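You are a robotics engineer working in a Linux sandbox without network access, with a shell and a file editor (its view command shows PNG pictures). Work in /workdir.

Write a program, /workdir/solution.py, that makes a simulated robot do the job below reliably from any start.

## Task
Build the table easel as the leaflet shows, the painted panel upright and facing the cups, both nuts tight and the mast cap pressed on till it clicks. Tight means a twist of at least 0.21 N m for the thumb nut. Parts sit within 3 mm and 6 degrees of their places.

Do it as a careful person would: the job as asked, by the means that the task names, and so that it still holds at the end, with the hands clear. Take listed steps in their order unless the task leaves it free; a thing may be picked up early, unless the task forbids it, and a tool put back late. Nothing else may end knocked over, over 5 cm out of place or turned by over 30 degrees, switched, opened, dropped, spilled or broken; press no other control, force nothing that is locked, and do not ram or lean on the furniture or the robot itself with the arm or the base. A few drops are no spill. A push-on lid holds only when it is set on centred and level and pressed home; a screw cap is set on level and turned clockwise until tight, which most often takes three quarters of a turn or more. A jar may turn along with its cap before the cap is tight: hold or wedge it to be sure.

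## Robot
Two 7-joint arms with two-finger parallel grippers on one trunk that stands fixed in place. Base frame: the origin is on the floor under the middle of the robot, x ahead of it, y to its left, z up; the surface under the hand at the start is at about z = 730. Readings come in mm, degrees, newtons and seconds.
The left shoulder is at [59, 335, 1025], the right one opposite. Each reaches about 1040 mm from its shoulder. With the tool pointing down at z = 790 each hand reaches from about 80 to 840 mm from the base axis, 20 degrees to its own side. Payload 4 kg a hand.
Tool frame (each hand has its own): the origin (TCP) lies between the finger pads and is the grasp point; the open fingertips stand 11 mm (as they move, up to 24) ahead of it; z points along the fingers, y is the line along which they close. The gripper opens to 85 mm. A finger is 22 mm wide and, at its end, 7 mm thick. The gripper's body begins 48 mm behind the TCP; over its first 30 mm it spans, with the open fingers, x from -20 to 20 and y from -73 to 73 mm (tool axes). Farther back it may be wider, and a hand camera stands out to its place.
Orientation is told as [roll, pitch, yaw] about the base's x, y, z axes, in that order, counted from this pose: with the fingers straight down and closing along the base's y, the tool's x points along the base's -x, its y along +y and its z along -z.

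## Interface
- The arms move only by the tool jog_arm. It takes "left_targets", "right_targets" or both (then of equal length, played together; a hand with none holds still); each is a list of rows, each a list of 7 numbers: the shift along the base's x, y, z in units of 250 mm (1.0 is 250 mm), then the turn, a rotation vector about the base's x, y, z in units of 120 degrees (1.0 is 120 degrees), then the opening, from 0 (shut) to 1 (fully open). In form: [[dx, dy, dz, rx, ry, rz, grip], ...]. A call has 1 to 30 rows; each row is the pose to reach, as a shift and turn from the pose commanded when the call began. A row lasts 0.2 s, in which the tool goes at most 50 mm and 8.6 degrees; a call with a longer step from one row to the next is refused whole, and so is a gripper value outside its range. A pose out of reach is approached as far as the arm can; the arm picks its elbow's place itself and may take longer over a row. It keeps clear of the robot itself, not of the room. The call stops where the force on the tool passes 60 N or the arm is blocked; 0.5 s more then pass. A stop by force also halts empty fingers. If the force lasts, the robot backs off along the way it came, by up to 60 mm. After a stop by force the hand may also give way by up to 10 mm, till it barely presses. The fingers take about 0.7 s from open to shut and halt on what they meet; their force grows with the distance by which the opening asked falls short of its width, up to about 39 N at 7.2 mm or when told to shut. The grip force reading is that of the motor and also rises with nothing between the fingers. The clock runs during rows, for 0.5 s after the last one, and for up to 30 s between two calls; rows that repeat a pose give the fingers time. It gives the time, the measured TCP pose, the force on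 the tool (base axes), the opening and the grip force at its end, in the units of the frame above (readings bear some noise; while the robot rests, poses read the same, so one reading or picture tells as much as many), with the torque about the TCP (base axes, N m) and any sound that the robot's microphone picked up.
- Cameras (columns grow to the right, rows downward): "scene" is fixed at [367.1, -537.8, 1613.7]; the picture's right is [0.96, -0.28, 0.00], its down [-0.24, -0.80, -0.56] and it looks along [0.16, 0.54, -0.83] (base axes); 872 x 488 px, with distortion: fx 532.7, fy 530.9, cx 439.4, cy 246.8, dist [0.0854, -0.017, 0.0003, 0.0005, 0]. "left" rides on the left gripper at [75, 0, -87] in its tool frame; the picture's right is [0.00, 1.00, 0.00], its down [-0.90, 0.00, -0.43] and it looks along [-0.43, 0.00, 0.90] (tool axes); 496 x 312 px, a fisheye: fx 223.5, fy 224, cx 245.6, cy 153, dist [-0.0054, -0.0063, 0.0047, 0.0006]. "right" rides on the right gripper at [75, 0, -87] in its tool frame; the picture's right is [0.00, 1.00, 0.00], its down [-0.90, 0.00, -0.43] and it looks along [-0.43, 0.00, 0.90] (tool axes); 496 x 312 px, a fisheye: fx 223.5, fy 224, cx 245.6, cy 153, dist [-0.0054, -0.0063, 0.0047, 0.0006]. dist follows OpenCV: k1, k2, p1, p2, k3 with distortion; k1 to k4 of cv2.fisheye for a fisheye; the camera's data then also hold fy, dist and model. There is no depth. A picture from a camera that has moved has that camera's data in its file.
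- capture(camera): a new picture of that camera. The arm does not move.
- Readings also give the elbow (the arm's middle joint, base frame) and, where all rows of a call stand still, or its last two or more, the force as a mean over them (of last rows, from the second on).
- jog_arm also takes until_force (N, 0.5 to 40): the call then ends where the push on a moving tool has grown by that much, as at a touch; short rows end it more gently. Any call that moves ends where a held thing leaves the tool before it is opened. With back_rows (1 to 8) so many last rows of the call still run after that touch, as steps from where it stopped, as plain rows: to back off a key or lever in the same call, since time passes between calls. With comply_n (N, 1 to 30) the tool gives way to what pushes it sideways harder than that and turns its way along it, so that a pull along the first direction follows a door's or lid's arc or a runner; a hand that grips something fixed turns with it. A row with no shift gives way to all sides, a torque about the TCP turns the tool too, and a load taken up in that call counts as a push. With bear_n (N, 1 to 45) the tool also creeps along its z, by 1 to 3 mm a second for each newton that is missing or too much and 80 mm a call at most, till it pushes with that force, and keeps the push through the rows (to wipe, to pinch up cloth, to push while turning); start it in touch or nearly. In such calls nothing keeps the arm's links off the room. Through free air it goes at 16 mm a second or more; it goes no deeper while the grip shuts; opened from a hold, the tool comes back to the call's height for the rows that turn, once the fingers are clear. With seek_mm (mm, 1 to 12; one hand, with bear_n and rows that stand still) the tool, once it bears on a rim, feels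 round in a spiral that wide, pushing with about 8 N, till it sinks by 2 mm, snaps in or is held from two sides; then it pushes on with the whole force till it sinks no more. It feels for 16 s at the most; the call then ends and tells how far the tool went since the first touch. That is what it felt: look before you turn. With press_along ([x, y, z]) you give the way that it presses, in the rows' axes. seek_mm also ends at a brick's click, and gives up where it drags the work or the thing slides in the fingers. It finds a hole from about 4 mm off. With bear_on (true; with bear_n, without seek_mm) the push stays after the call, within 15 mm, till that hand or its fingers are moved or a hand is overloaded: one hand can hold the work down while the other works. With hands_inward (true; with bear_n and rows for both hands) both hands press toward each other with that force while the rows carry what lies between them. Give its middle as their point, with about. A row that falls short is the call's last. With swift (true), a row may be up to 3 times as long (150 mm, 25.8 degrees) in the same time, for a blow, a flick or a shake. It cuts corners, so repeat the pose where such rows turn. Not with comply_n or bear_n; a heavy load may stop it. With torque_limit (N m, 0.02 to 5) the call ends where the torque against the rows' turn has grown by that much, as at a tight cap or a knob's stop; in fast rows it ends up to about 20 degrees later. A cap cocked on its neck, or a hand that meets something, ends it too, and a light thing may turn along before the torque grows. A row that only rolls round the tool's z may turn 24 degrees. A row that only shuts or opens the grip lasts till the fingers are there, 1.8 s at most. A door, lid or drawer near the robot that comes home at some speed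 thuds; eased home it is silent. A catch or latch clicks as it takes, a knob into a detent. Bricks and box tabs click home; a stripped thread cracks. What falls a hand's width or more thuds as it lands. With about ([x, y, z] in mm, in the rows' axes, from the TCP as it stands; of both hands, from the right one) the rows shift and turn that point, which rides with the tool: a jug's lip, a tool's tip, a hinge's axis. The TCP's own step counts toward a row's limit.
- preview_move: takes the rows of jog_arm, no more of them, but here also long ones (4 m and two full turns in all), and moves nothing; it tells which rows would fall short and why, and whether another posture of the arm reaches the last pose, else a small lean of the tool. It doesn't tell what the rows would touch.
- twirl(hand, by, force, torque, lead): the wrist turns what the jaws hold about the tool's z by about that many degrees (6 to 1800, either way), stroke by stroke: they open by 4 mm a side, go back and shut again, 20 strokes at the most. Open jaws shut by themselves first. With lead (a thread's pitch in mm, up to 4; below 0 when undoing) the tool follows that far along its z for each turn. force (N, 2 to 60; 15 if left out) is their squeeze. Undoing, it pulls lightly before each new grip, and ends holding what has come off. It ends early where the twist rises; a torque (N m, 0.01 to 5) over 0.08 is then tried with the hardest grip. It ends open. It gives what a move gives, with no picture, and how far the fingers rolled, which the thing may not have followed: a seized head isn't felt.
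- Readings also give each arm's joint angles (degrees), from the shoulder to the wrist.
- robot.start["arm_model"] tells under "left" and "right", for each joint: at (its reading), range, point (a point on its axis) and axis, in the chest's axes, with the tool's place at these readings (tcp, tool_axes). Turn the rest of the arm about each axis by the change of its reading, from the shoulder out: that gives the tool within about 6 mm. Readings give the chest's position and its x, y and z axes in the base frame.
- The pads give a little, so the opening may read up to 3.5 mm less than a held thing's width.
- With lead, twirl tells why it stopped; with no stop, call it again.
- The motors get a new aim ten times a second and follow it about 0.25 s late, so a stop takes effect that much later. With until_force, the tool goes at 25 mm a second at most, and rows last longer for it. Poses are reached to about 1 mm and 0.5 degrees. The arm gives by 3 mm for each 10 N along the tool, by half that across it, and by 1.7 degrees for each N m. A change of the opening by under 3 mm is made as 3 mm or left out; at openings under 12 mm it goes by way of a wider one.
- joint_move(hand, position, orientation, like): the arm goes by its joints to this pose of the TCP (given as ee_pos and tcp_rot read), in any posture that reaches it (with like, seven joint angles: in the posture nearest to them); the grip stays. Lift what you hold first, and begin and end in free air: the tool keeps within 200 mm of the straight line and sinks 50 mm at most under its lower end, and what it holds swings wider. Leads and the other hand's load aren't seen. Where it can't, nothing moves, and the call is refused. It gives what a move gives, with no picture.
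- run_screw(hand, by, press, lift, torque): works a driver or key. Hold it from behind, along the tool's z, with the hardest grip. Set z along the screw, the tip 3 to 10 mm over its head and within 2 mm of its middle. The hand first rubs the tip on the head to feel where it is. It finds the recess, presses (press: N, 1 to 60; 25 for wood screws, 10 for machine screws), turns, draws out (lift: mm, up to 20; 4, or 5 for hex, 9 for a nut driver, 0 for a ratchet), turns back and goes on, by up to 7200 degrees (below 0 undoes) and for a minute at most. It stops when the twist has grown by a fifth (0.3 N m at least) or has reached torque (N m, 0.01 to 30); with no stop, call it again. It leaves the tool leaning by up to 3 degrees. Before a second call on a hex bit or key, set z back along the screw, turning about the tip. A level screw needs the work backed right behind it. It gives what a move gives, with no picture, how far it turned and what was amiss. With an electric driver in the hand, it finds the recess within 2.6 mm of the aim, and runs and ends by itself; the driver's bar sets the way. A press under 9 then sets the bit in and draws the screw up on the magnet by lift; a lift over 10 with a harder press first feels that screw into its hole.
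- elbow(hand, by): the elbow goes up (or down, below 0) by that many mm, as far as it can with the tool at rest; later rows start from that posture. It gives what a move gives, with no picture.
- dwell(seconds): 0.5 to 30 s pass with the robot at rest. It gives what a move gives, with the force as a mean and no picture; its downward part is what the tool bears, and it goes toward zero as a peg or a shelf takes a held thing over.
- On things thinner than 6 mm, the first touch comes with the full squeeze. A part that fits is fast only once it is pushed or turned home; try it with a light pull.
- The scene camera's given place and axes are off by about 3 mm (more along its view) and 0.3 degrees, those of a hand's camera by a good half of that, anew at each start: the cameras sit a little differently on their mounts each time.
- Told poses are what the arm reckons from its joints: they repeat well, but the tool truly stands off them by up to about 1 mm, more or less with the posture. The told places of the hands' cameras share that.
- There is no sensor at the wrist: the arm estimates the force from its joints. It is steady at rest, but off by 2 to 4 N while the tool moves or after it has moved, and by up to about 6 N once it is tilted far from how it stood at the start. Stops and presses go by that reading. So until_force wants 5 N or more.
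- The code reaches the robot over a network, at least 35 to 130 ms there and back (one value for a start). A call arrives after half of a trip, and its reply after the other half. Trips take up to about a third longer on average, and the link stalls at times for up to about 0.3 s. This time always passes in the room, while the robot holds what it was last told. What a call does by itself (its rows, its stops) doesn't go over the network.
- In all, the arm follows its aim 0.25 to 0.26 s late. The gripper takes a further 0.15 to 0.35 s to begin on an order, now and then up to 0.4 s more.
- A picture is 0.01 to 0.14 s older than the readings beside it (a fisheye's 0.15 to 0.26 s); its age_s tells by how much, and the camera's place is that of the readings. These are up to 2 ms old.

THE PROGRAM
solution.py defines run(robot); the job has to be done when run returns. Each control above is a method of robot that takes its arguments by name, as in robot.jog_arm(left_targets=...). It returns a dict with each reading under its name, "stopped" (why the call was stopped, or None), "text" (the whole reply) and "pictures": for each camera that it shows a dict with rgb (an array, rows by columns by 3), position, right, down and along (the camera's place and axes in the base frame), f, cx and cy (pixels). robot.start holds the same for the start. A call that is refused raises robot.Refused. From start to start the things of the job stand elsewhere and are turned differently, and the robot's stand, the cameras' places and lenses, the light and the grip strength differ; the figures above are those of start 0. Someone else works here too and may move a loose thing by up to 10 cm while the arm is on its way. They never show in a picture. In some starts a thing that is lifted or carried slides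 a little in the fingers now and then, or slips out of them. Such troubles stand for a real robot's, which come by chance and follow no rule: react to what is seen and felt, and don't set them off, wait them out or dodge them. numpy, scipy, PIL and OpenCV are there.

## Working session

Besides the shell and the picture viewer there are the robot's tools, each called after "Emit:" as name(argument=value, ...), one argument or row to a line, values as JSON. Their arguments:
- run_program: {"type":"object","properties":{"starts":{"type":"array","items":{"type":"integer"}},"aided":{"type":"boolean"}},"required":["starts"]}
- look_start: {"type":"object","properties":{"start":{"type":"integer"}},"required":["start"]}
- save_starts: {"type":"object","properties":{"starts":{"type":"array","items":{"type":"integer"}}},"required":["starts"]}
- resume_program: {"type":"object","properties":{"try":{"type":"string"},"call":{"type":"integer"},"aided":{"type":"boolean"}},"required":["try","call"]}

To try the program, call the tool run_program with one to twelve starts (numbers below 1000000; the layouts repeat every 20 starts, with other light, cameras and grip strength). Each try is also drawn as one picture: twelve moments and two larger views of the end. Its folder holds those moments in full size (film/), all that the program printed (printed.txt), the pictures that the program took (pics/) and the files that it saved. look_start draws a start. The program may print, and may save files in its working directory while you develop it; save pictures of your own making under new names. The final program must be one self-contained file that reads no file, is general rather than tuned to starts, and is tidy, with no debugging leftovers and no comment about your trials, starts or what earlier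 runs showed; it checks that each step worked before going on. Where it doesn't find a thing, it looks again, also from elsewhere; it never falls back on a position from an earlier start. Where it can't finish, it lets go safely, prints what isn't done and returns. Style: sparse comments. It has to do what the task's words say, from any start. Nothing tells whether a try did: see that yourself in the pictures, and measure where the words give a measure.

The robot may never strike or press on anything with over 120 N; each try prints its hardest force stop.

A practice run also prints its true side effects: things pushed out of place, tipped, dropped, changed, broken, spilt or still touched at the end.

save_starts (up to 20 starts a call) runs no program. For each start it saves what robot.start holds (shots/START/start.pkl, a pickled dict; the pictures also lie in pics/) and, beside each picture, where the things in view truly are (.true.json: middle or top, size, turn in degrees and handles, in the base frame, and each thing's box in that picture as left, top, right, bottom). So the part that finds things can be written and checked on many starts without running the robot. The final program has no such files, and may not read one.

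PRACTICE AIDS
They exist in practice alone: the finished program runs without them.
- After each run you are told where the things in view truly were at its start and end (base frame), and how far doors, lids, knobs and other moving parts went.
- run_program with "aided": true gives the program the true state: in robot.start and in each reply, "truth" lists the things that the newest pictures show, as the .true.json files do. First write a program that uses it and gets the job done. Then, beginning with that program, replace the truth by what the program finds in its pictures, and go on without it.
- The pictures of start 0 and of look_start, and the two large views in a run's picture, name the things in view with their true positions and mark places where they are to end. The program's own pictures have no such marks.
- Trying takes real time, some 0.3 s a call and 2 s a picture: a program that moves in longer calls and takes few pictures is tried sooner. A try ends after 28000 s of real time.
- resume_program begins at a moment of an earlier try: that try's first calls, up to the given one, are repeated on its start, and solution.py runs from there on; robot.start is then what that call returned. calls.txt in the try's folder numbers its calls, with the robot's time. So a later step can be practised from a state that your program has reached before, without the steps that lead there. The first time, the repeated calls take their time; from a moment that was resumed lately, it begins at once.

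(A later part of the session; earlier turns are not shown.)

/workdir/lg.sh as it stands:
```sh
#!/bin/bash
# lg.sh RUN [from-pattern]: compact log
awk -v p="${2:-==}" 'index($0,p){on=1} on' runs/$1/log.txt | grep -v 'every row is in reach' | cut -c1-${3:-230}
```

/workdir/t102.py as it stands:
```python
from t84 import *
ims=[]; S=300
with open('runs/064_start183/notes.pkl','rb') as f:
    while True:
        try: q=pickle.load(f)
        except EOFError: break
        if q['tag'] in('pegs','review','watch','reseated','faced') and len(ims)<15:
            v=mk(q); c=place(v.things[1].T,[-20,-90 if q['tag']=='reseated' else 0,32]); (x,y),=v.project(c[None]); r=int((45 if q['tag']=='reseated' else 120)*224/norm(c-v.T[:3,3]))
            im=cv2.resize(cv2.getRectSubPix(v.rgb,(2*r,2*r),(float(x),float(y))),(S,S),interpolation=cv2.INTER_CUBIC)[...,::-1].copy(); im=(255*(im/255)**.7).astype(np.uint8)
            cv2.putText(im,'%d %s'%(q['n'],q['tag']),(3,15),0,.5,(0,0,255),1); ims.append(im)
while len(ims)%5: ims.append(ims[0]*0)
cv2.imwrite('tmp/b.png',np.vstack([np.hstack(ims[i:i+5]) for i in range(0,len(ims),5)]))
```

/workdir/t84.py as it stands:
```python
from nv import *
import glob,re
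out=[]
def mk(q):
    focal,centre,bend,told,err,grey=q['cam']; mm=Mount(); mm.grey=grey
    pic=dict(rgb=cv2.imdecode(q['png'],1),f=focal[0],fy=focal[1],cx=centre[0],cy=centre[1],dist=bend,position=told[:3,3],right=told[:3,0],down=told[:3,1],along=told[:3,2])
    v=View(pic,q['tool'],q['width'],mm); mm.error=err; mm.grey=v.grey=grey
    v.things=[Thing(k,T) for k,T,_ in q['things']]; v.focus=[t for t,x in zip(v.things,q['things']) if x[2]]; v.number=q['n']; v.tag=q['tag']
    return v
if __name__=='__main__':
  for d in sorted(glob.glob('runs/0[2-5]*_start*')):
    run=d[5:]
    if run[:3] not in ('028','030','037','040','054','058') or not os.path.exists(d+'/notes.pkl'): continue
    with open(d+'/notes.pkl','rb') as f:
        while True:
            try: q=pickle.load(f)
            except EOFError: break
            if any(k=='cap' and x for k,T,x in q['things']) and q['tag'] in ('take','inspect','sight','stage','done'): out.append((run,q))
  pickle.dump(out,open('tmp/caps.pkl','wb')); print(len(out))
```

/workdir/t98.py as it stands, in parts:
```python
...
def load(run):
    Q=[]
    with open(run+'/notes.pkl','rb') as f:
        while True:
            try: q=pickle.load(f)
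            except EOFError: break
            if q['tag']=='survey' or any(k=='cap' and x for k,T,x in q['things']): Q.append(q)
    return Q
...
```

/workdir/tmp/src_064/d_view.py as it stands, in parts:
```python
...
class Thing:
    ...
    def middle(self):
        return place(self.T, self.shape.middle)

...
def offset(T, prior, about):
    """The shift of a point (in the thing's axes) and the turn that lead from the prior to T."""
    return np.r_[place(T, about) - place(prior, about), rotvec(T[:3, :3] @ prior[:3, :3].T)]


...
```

```bash
cd /workdir && bash lg.sh 064_start129 "== ('upright', -1)" 150 | grep -v "unwound\|miss\|shown" | awk '/== \(.ledge/{exit} {print}' | grep -v "moved base\|stage\|inspect" | cut -c1-135; python - <<'E'
from nv import *
for run in ('064_start129','054_start129','064_start186'):
    with open('runs/'+run+'/states.pkl','rb') as f: k,st=pickle.load(f)
    print(run,*[offset(a[2],np.eye(4),np.zeros(3)).round(2) for a in st['arms']],[(k,round(Thing(k,T).middle[2],1)) for k,T,_,_ in st['things'] if k in('mat','base','peg','upright','ledge','rail')])
E
```

```text
== ('upright', -1) t=123.4 cpu=37 mem=175
plan ('upright', -1) left w20 [ 0.  0. 80.] c6.5 (z[-0.4  0.  -0.9] x[-0.9 -0.   0.4] s669) (z[ 0.9  0.  -0.4] x[-0.4 -0.  -0.9] s405) 
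130 take #[21] upright m0.78 [-0.8  0.2 -0.  -0.1 -0.1  0.1]
   grip 20.0 20 [-0.05 -0.3  -0.39  0.06 -0.11  0.17] [-0.05 -0.4  -0.39]
140 sight #[23] upright m0.64 base m0.31 hold [ 0.3  0.1  1.3 -0.1 -0.6  0.1] site [-0.7 -0.5 -0.3 -0.   0.  -0. ]
   slip? 0.82 0.74 [ 1.9 -0.  -0.2 -0.   0.7  0. ]
   height 157 326 384 [ 1.1  1.3 -1.4 -0.   0.   0. ] -1.6
142 sight #[24] upright m0.65 base m0.76 hold [ 0.1 -0.1 -2.1  0.   1.2 -0. ] site [ 0.3  1.  -1.4 -0.   0.   0.1]
   caught -1.0 [-4.8  0.8 10.1]
146 sight #[25] upright m0.68 base m0.54 hold [-0.8 -0.   2.7 -0.  -1.9  0. ] site [-0.9 -1.2  1.2 -0.   0.  -0.1]
   home False left -0.3 off [-0.1  0.6  0. ] [-2.9 -0.3  6.3] [-0.17  0.24  0.29]
   height 395 753 850 [ 1.7  1.  -1.   0.   0.  -0. ] -1.4
154 done #[26] upright m0.82 [ 1.2  0.  -0.9  0.1  0.2 -0.4]
== ('upright', 1) t=153.8 cpu=39 mem=176
plan ('upright', 1) left w20 [ 0.  0. 80.] c5.8 (z[-0.3  0.  -1. ] x[-1.  -0.   0.3] s631) (z[ 1.  -0.  -0.3] x[-0.3  0.  -1. ] s316) [
158 take #[27] upright m0.78 [-1.6  0.3 -0.1 -0.   0.   0.1]
   grip 20.0 20 [-0.22  0.34  0.11  0.2   0.17 -0.17] [-0.22  0.34  0.01]
168 sight #[29] upright m0.66 base m0.51 hold [-0.1 -0.   1.2 -0.  -0.7  0. ] site [-0.4  0.4  1.1  0.  -0.  -0.3]
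170 sight #[30] upright m0.64 base m0.22 hold [-0.  0. -0. -0.  0.  0.] site [-0.9  0.6 -0.   0.  -0.   0.1]
   home False left -0.9 off [-0.6 -0.3 -0. ] [-3.5 -1.   2.4] [-0.34  0.26  0.09]
178 done #[31] upright m0.83 [ 0.  -0.5 -0.3  0.1  0.3  0.1]
== ('peg', -1) t=177.7 cpu=41 mem=176
plan ('peg', -1) left w15.2 [  0.   0. -12.] c14.4 (z[ 0.3  0.  -1. ] x[-1.  -0.  -0.3] s533) (z[ 0.2 -0.5 -0.8] x[-1.  -0.1 -0.2] s509
181 take #[32] peg m0.61 [-1.   0.6 -0.2  0.   0.  -0.4]
   grip 15.6 15.2 [-0.55 -0.48  0.51 -0.01 -0.14 -0.15] [-0.55 -0.48  0.41]
   height 187 447 653 [ 3.1  1.1 -2.7 -0.  -0.   0. ] -2.8
188 sight #[34] peg m0.61 upright m0.64 hold [ 0.7 -0.   0.6 -0.   0.3 -0.1] site [ 2.5 -1.5 -2.5 -0.1 -0.2  0.6]
   height 471 825 1267 [ 2.4  0.7 -2.1 -0.  -0.  -0. ] -2.7
190 sight #[35] peg m0.55 upright m0.71 hold [-0.1 -0.  -0.1  0.1 -0.2  0.2] site [ 0.   0.2  0.1 -0.1  0.   0.1]
194 probe #[36] peg m0.40 upright m0.15 False depth 8.6/11.0 yield 7.6 [-3.7 -0.4  1. ]
   slip? 0.57 0.51 [ 0.  -0.7 -1.3  0.  -0.1  0. ]
   height 175 450 626 [ 2.9  1.3 -2.3 -0.  -0.   0.6] -2.3
196 sight #[37] peg m0.55 upright m0.67 hold [ 0.4 -0.   0.3 -0.  -0.  -0. ] site [ 7.7 -1.7  0.3  0.1 -0.   2.3]
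199 probe #[38] peg m0.40 upright m0.14 False depth 9.8/11.0 yield 8.9 [-2.5 -0.5  1. ]
   slip? 0.74 0.66 [ 0.2 -0.4 -0.7  0.  -0.4  0.1]
201 no easel #[39] base m0.21
misfit
   slip? 0.83 0.73 [ 0.2  0.1 -0.5 -0.  -0.7  0.1]
   height 1142 1498 2111 [ 0.4 -1.1 -2.4 -0.  -0.  -0. ] -2.4
223 review #[42, 43] base m0.70 upright m0.65 upright m0.76
plan ('peg', -1) left w15.2 [  0.   0. -12.] c14.4 (z[ 0.3  0.  -1. ] x[-1.  -0.  -0.3] s534) (z[ 0.3 -0.5 -0.8] x[-0.9 -0.2 -0.2] s512
240 take #[44] peg m0.69 [-1.1 -0.1 -0.2 -0.   1.5  0.3]
   grip 14.3 15.2 [-0.2   0.49 -0.24 -0.   -0.29 -0.08] [-0.1   0.39 -0.14]
   height 223 425 644 [ 2.8  1.3 -2.4 -0.  -0.   0. ] -2.5
248 sight #[46] peg m0.52 upright m0.67 hold [ 0.5 -0.3  0.5  0.1  0.4  0.4] site [ 2.6  2.1 -0.2  0.1 -0.1 -0.6]
   height 424 734 1228 [ 2.4  1.1 -2.2 -0.  -0.   0. ] -2.2
249 sight #[47] peg m0.35 upright m0.46 hold [-0.2  0.1 -0.2 -0.1 -0.2 -0.2] site [-0.4 -0.4  0.3 -0.1  0.  -0. ]
253 probe #[48] peg m0.29 upright m0.47 True depth 8.4/11.0 yield 1.7 [-0.6  1.4  1.6]
254 probe #[49] peg m0.30 upright m0.40 False depth 9.2/11.0 yield 1.7 [-2.8  0.2  1.2]
256 probe #[50] peg m0.23 upright m0.12 True depth 14.7/31.0 yield 8.9 [ 1.3 -0.8 -3.2]
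   slip? 0.38 0.23 [-0.4 -0.5 -0.8  0.1 -0.3  0. ]
258 no easel #[51] base m0.17
misfit
   height 1095 1425 2114 [ 0.4 -1.1 -2.4 -0.  -0.   0. ] -2.4
281 review #[54, 55] base m0.63 upright m0.61 upright m0.76
plan ('peg', -1) left w15.2 [  0.   0. -12.] c14.4 (z[ 0.1  0.  -1. ] x[-1.   0.  -0.1] s567) (z[ 0.3 -0.4 -0.8] x[-0.9 -0.3 -0.2] s517
291 take #[56] peg m0.51 [-0.3 -1.   0.  -0.  -0.  -0.5]
   grip 15.6 15.2 [-0.2   0.95 -0.08 -0.23 -0.02 -0.2 ] [-0.1   0.95  0.02]
   height 218 404 659 [ 2.7  1.4 -2.3 -0.  -0.   0.1] -2.7
298 sight #[58] peg m0.58 upright m0.62 hold [ 0.5 -0.2  0.4  0.1  0.2  0.2] site [ 2.1  1.8 -0.3  0.  -0.  -0.3]
   height 436 762 1295 [ 2.3  1.  -2.1 -0.  -0.  -0.1] -2.6
300 sight #[59] peg m0.48 upright m0.64 hold [ 0.   0.1  0.  -0.   0.  -0.1] site [ 0.2  0.   0.1 -0.1  0.  -0.1]
304 probe #[60] peg m0.54 upright m0.08 False depth 10.7/11.0 yield 7.0 [-3.7 -0.5 -1.2]
305 no easel #[61] base m0.22
misfit
   height 1212 1529 2097 [ 0.4 -1.1 -2.4  0.  -0.   0. ] -2.4
327 review #[64, 65] base m0.74 upright m0.68 upright m0.77
plan ('peg', -1) left w15.2 [  0.   0. -12.] c14.4 (z[ 0.2 -0.  -1. ] x[-1.   0.  -0.2] s538) (z[ 0.3 -0.4 -0.8] x[-0.9 -0.3 -0.2] s521
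337 take #[66] peg m0.66 [-0.   0.3  0.  -0.   0.  -0.3]
   grip 15.6 15.2 [ 0.42 -0.36  0.11 -0.15 -0.04  0.03] [ 0.42 -0.36  0.01]
   height 205 440 650 [ 2.8  1.4 -2.5 -0.  -0.  -0. ] -2.7
344 sight #[68] peg m0.69 upright m0.68 hold [ 0.2 -0.   0.1  0.  -0.2  0. ] site [ 1.6  1.7 -0.3  0.1 -0.   0. ]
   height 454 788 1251 [ 2.1  1.1 -2.  -0.  -0.  -0. ] -2.5
346 sight #[69] peg m0.60 upright m0.63 hold [-0.  -0.  -0.   0.   0.   0.1] site [ 0.3 -0.1  0.2 -0.   0.   0. ]
350 probe #[70] peg m0.46 upright m0.59 False depth 11.1/11.0 yield -0.4 [ 1.3 -0.5 -0.5]
352 probe #[71] peg m0.50 upright m0.52 False depth 28.8/31.0 yield -0.6 [-4.5  1.8  2.1]
   shoved 16.0 False (1.419203241536131, 0.3530067890883084) [-4.  -1.8  2. ]
   height 456 626 900 [ 1.4  0.4 -1.9 -0.   0.  -0.1] -2.2
361 done #[72] peg m0.49 [-0.3 -1.   0.2  0.  -0.  -0. ]
== ('peg', 1) t=361.3 cpu=52 mem=245
plan ('peg', 1) left w15.2 [  0.   0. -12.] c14.4 (z[ 0.3 -0.  -1. ] x[-1.  -0.  -0.3] s569) (z[ 0.2  0.5 -0.8] x[-1.  -0.  -0.2] s592)
364 take #[73] peg m0.49 [-1.2 -0.3 -0.2 -0.  -0.   0.8]
   grip 15.6 15.2 [ 0.4   0.13  0.43 -0.09 -0.32 -0.2 ] [0.6  0.23 0.13]
   height 268 430 625 [ 1.8 -0.3 -1.4  0.  -0.  -0. ] -1.8
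372 sight #[75] peg m0.50 upright m0.71 hold [ 0.5  0.3  0.4 -0.1  0.3 -0.3] site [ 0.3  1.3  0.3  0.1 -0.1 -0.3]
   height 532 867 1236 [ 1.6 -0.3 -1.4  0.  -0.  -0. ] -1.8
374 sight #[76] peg m0.56 upright m0.69 hold [ 0.  -0.1 -0.   0.  -0.1  0.1] site [-0.1  0.  -0.1 -0.1 -0.1  0.1]
378 probe #[77] peg m0.48 upright m0.53 False depth 10.9/11.0 yield 0.8 [-0.2 -0.8 -0.4]
379 probe #[78] peg m0.47 upright m0.43 True depth 14.6/31.0 yield 2.2 [ 1.9  0.4 -0.1]
   height 199 451 599 [ 2.2 -0.5 -2.  -0.   0.  -0.1] -2.2
381 sight #[79] peg m0.51 upright m0.72 hold [ 0.1  0.   0.   0.  -0.1  0.2] site [ 2.1  0.4 -0.4  0.1  0.  -0.4]
384 probe #[80] peg m0.46 upright m0.22 True depth 1.3/11.0 yield 1.5 [-0.3  0.9  0. ]
386 probe #[81] peg m0.40 upright m0.20 False depth 9.4/11.0 yield 2.9 [-4.7 -1.3  2.6]
   slip? 0.67 0.50 [-0.2  0.1 -0.8 -0.  -0.  -0.2]
   height 229 497 595 [ 1.7 -0.4 -1.5 -0.  -0.  -0.1] -1.6
388 sight #[82] peg m0.45 upright m0.65 hold [-0.2 -0.1 -0.2 -0.  -0.1 -0. ] site [ 3.1  0.8  0.7 -0.   0.  -0.8]
391 probe #[83] peg m0.31 upright m0.12 False depth 10.3/11.0 yield 9.3 [-3.1  0.1  0.3]
   slip? 0.60 0.34 [-0.2  0.5 -1.1  0.  -0.1 -0.1]
   height 120 230 614 [ 2.9 -0.5 -2.3 -0.   0.  -0.4] -2.3
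393 sight #[84] peg m0.50 upright m0.38 hold [ 0.2 -0.   0.2  0.   0.1 -0. ] site [ 3.1  3.8 -0.8  0.1  0.  -0. ]
396 probe #[85] peg m0.49 upright m0.13 False depth 9.8/11.0 yield 9.6 [-3.1 -2.6  1. ]
   height 130 206 590 [ 2.7  0.1 -2.5 -0.  -0.   0.2] -2.8
   moved upright -1 11 78 2 [ 0.7 -2.1  0.   1.1  0.4 -2.1]
398 sight #[86] peg m0.50 upright m0.35 hold [-0.1  0.  -0.2 -0.  -0.2 -0. ] site [ 1.8  1.6 -0.2  1.1  0.4 -1.6]
402 probe #[87] peg m0.37 upright m0.25 False depth 9.9/11.0 yield 8.3 [-3.2 -2.5  1.2]
   height 150 198 586 [ 2.   0.1 -1.9 -0.  -0.   0.2] -2.4
403 no easel #[88] base m0.34
misfit
430 review #[92, 93] base m0.51 upright m0.64 upright m0.65 peg m0.57
plan ('peg', 1) left w15.2 [  0.   0. -12.] c14.4 (z[ 0.2  0.  -1. ] x[-1.  -0.  -0.2] s575) (z[ 0.2  0.5 -0.8] x[-1.   0.1 -0.2] s586)
442 take #[94] peg m0.66 [ 0.6  0.8  0.1 -0.   0.  -0.6]
   grip 15.6 15.2 [-0.02  0.1   0.28 -0.33 -0.04  0.04] [-0.02  0.    0.08]
   height 186 414 645 [ 3.  -0.9 -2.4  0.  -0.  -0. ] -2.5
450 sight #[96] peg m0.68 upright m0.59 hold [-0.1  0.  -0.2 -0.  -0.2 -0.1] site [ 3.8 -1.6 -2.6  0.  -0.2  0.6]
   height 470 705 1258 [ 1.9 -0.5 -1.5  0.  -0.  -0. ] -1.9
452 sight #[97] peg m0.62 upright m0.47 hold [0.  0.  0.1 0.  0.1 0. ] site [ 0.3  0.2  0.5  0.   0.  -0.1]
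456 probe #[98] peg m0.54 upright m0.40 False depth 11.4/11.0 yield -0.2 [ 0.1  0.3 -0.1]
459 probe #[99] peg m0.58 upright m0.70 False depth 30.4/31.0 yield -0.1 [-3.  -0.1  1. ]
   shoved 13.5 False (1.0643830509912169, 0.3225196662963316) [-3.6 -1.5  1.9]
   STOP stopped in row 2 (left hand): the held thing left the tool; the commanded pose is now the measured one []
468 done #[100] peg m0.45 [-1.   0.   1.6  0.  -0.1 -0.1]
064_start129 [ 1.67 -1.66 -0.98 -0.36 -0.25 -0.17] [ 1.26 -0.02  2.2  -0.27  0.17 -0.2 ] [('mat', 736.0), ('base', 755.1), ('ledge', 757.4), ('upright', 752.8), ('upright', 752.9), ('rail', 754.0), ('peg', 750.6), ('peg', 750.7), ('peg', 750.7)]
054_start129 [ 1.92 -1.84 -0.69 -0.41 -0.31 -0.15] [ 1.3  -0.05  2.19 -0.27  0.15 -0.19] [('mat', 736.0), ('base', 755.1), ('ledge', 757.4), ('upright', 753.1), ('upright', 753.4), ('rail', 754.4), ('peg', 750.8), ('peg', 750.9), ('peg', 750.6)]
064_start186 [ 1.82 -0.26  0.23 -0.    0.16 -0.24] [ 1.15  1.56  3.47  0.32 -0.45 -0.01] [('mat', 735.9), ('base', 755.0), ('ledge', 756.9), ('upright', 752.6), ('upright', 752.9), ('rail', 754.2), ('peg', 749.9), ('peg', 749.8), ('peg', 749.7)]
```

View /workdir/tmp/b.png

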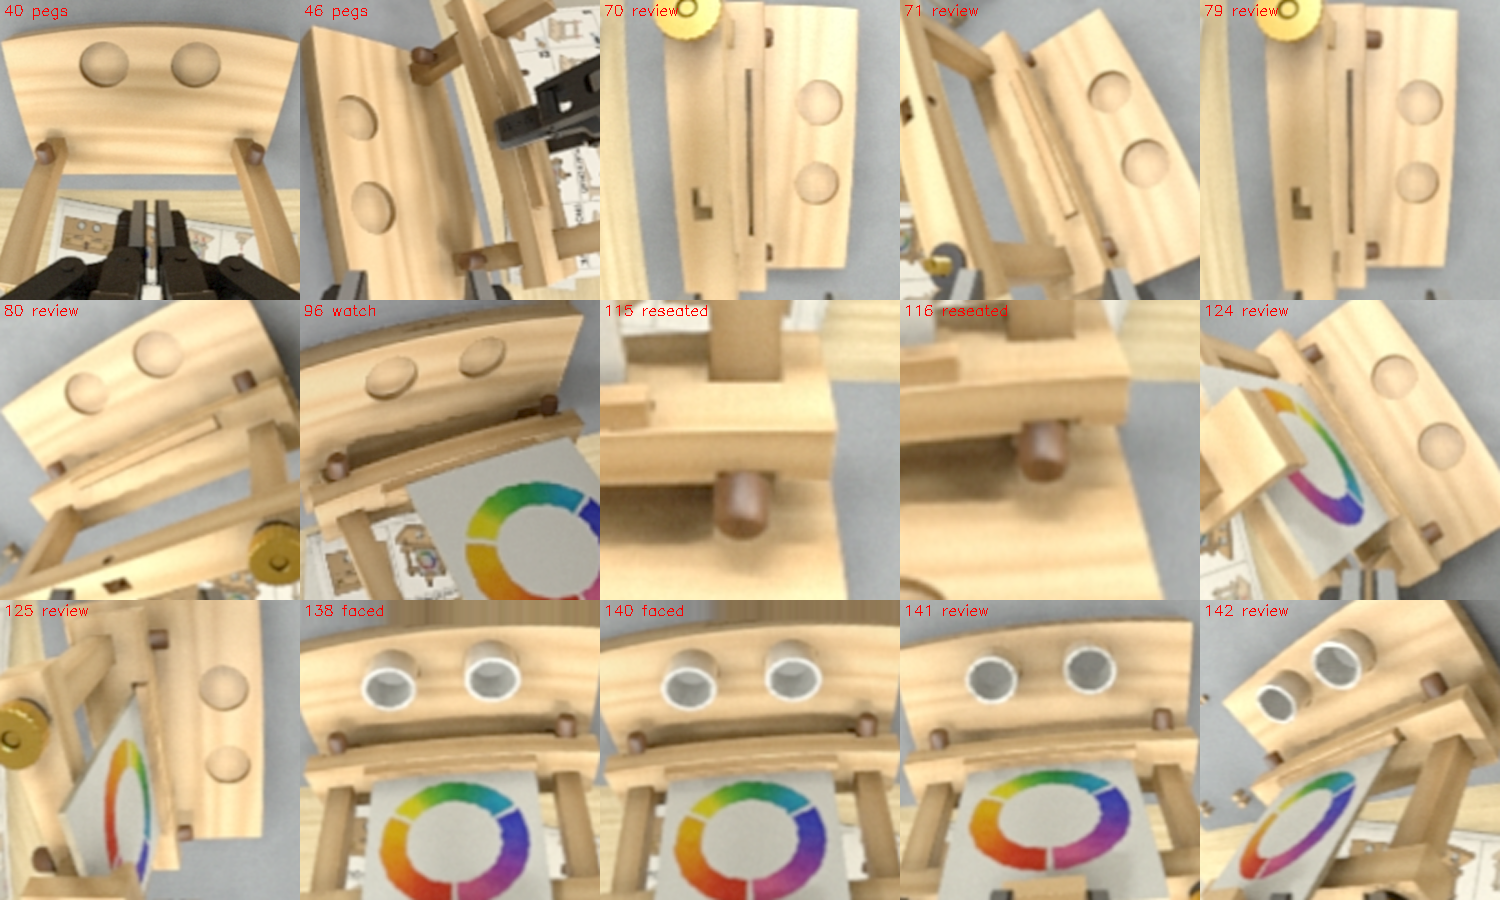

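```bash
cd /workdir && sed -e "s/q\['tag'\] in('pegs','review','watch','reseated','faced')/46<=q['n']<=70 and q['tag'] in('pegs','done','sight','tight','review')/" t102.py > t103.py && python t103.py; cat exp_lift.py | head -30
```

```text
import pickle
_init0=Builder.__init__
class _P:
    def __init__(s,r,st): s._r=r; s.start=st
    def __getattr__(s,k): return getattr(s._r,k)
def _init(s,robot):
    _init0(s,_P(robot,pickle.load(open('/workdir/shots/107/start.pkl','rb'))))
    _load(s,'/workdir/runs/040_start126/states.pkl',('ledge',0)); s.read(robot.dwell(seconds=.5))
    for a in s.arms: a.aim=a.at; a.trail=[a.aim]
    s.arms[0].grip=0
Builder.__init__=_init
def _once(owner,name,f):
    d=owner if isinstance(owner,dict) else None
    old=d[name] if d else getattr(owner,name)
    def g(*a,**k):
        d.__setitem__(name,old) if d else setattr(owner,name,old)
        return f(*a,**k)
    d.__setitem__(name,g) if d else setattr(owner,name,g)
_once(Builder,'check_pegs',lambda s:[])
_once(Builder,'unwind',lambda s:None)
_once(globals(),'plan',lambda arms,*a:Plan(arms[0],grips('ledge')[0],np.eye(4),np.eye(4),[64,64]))
def _take(s,thing,way):
    with open('/workdir/runs/040_start126/notes.pkl','rb') as f:
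        while True:
            d=pickle.load(f)
            if d['n']==45: break
    a=way.arm; a.source=thing.T
    thing.T=[T for k,T,_ in d['things'] if k=='ledge'][0]
    a.thing,a.plan,a.hold=thing,way,inv(d['tool'])@thing.T; a.seat=a.hold; a.glimpse=s.look(a),a.hold
_once(Builder,'take',_take)
```

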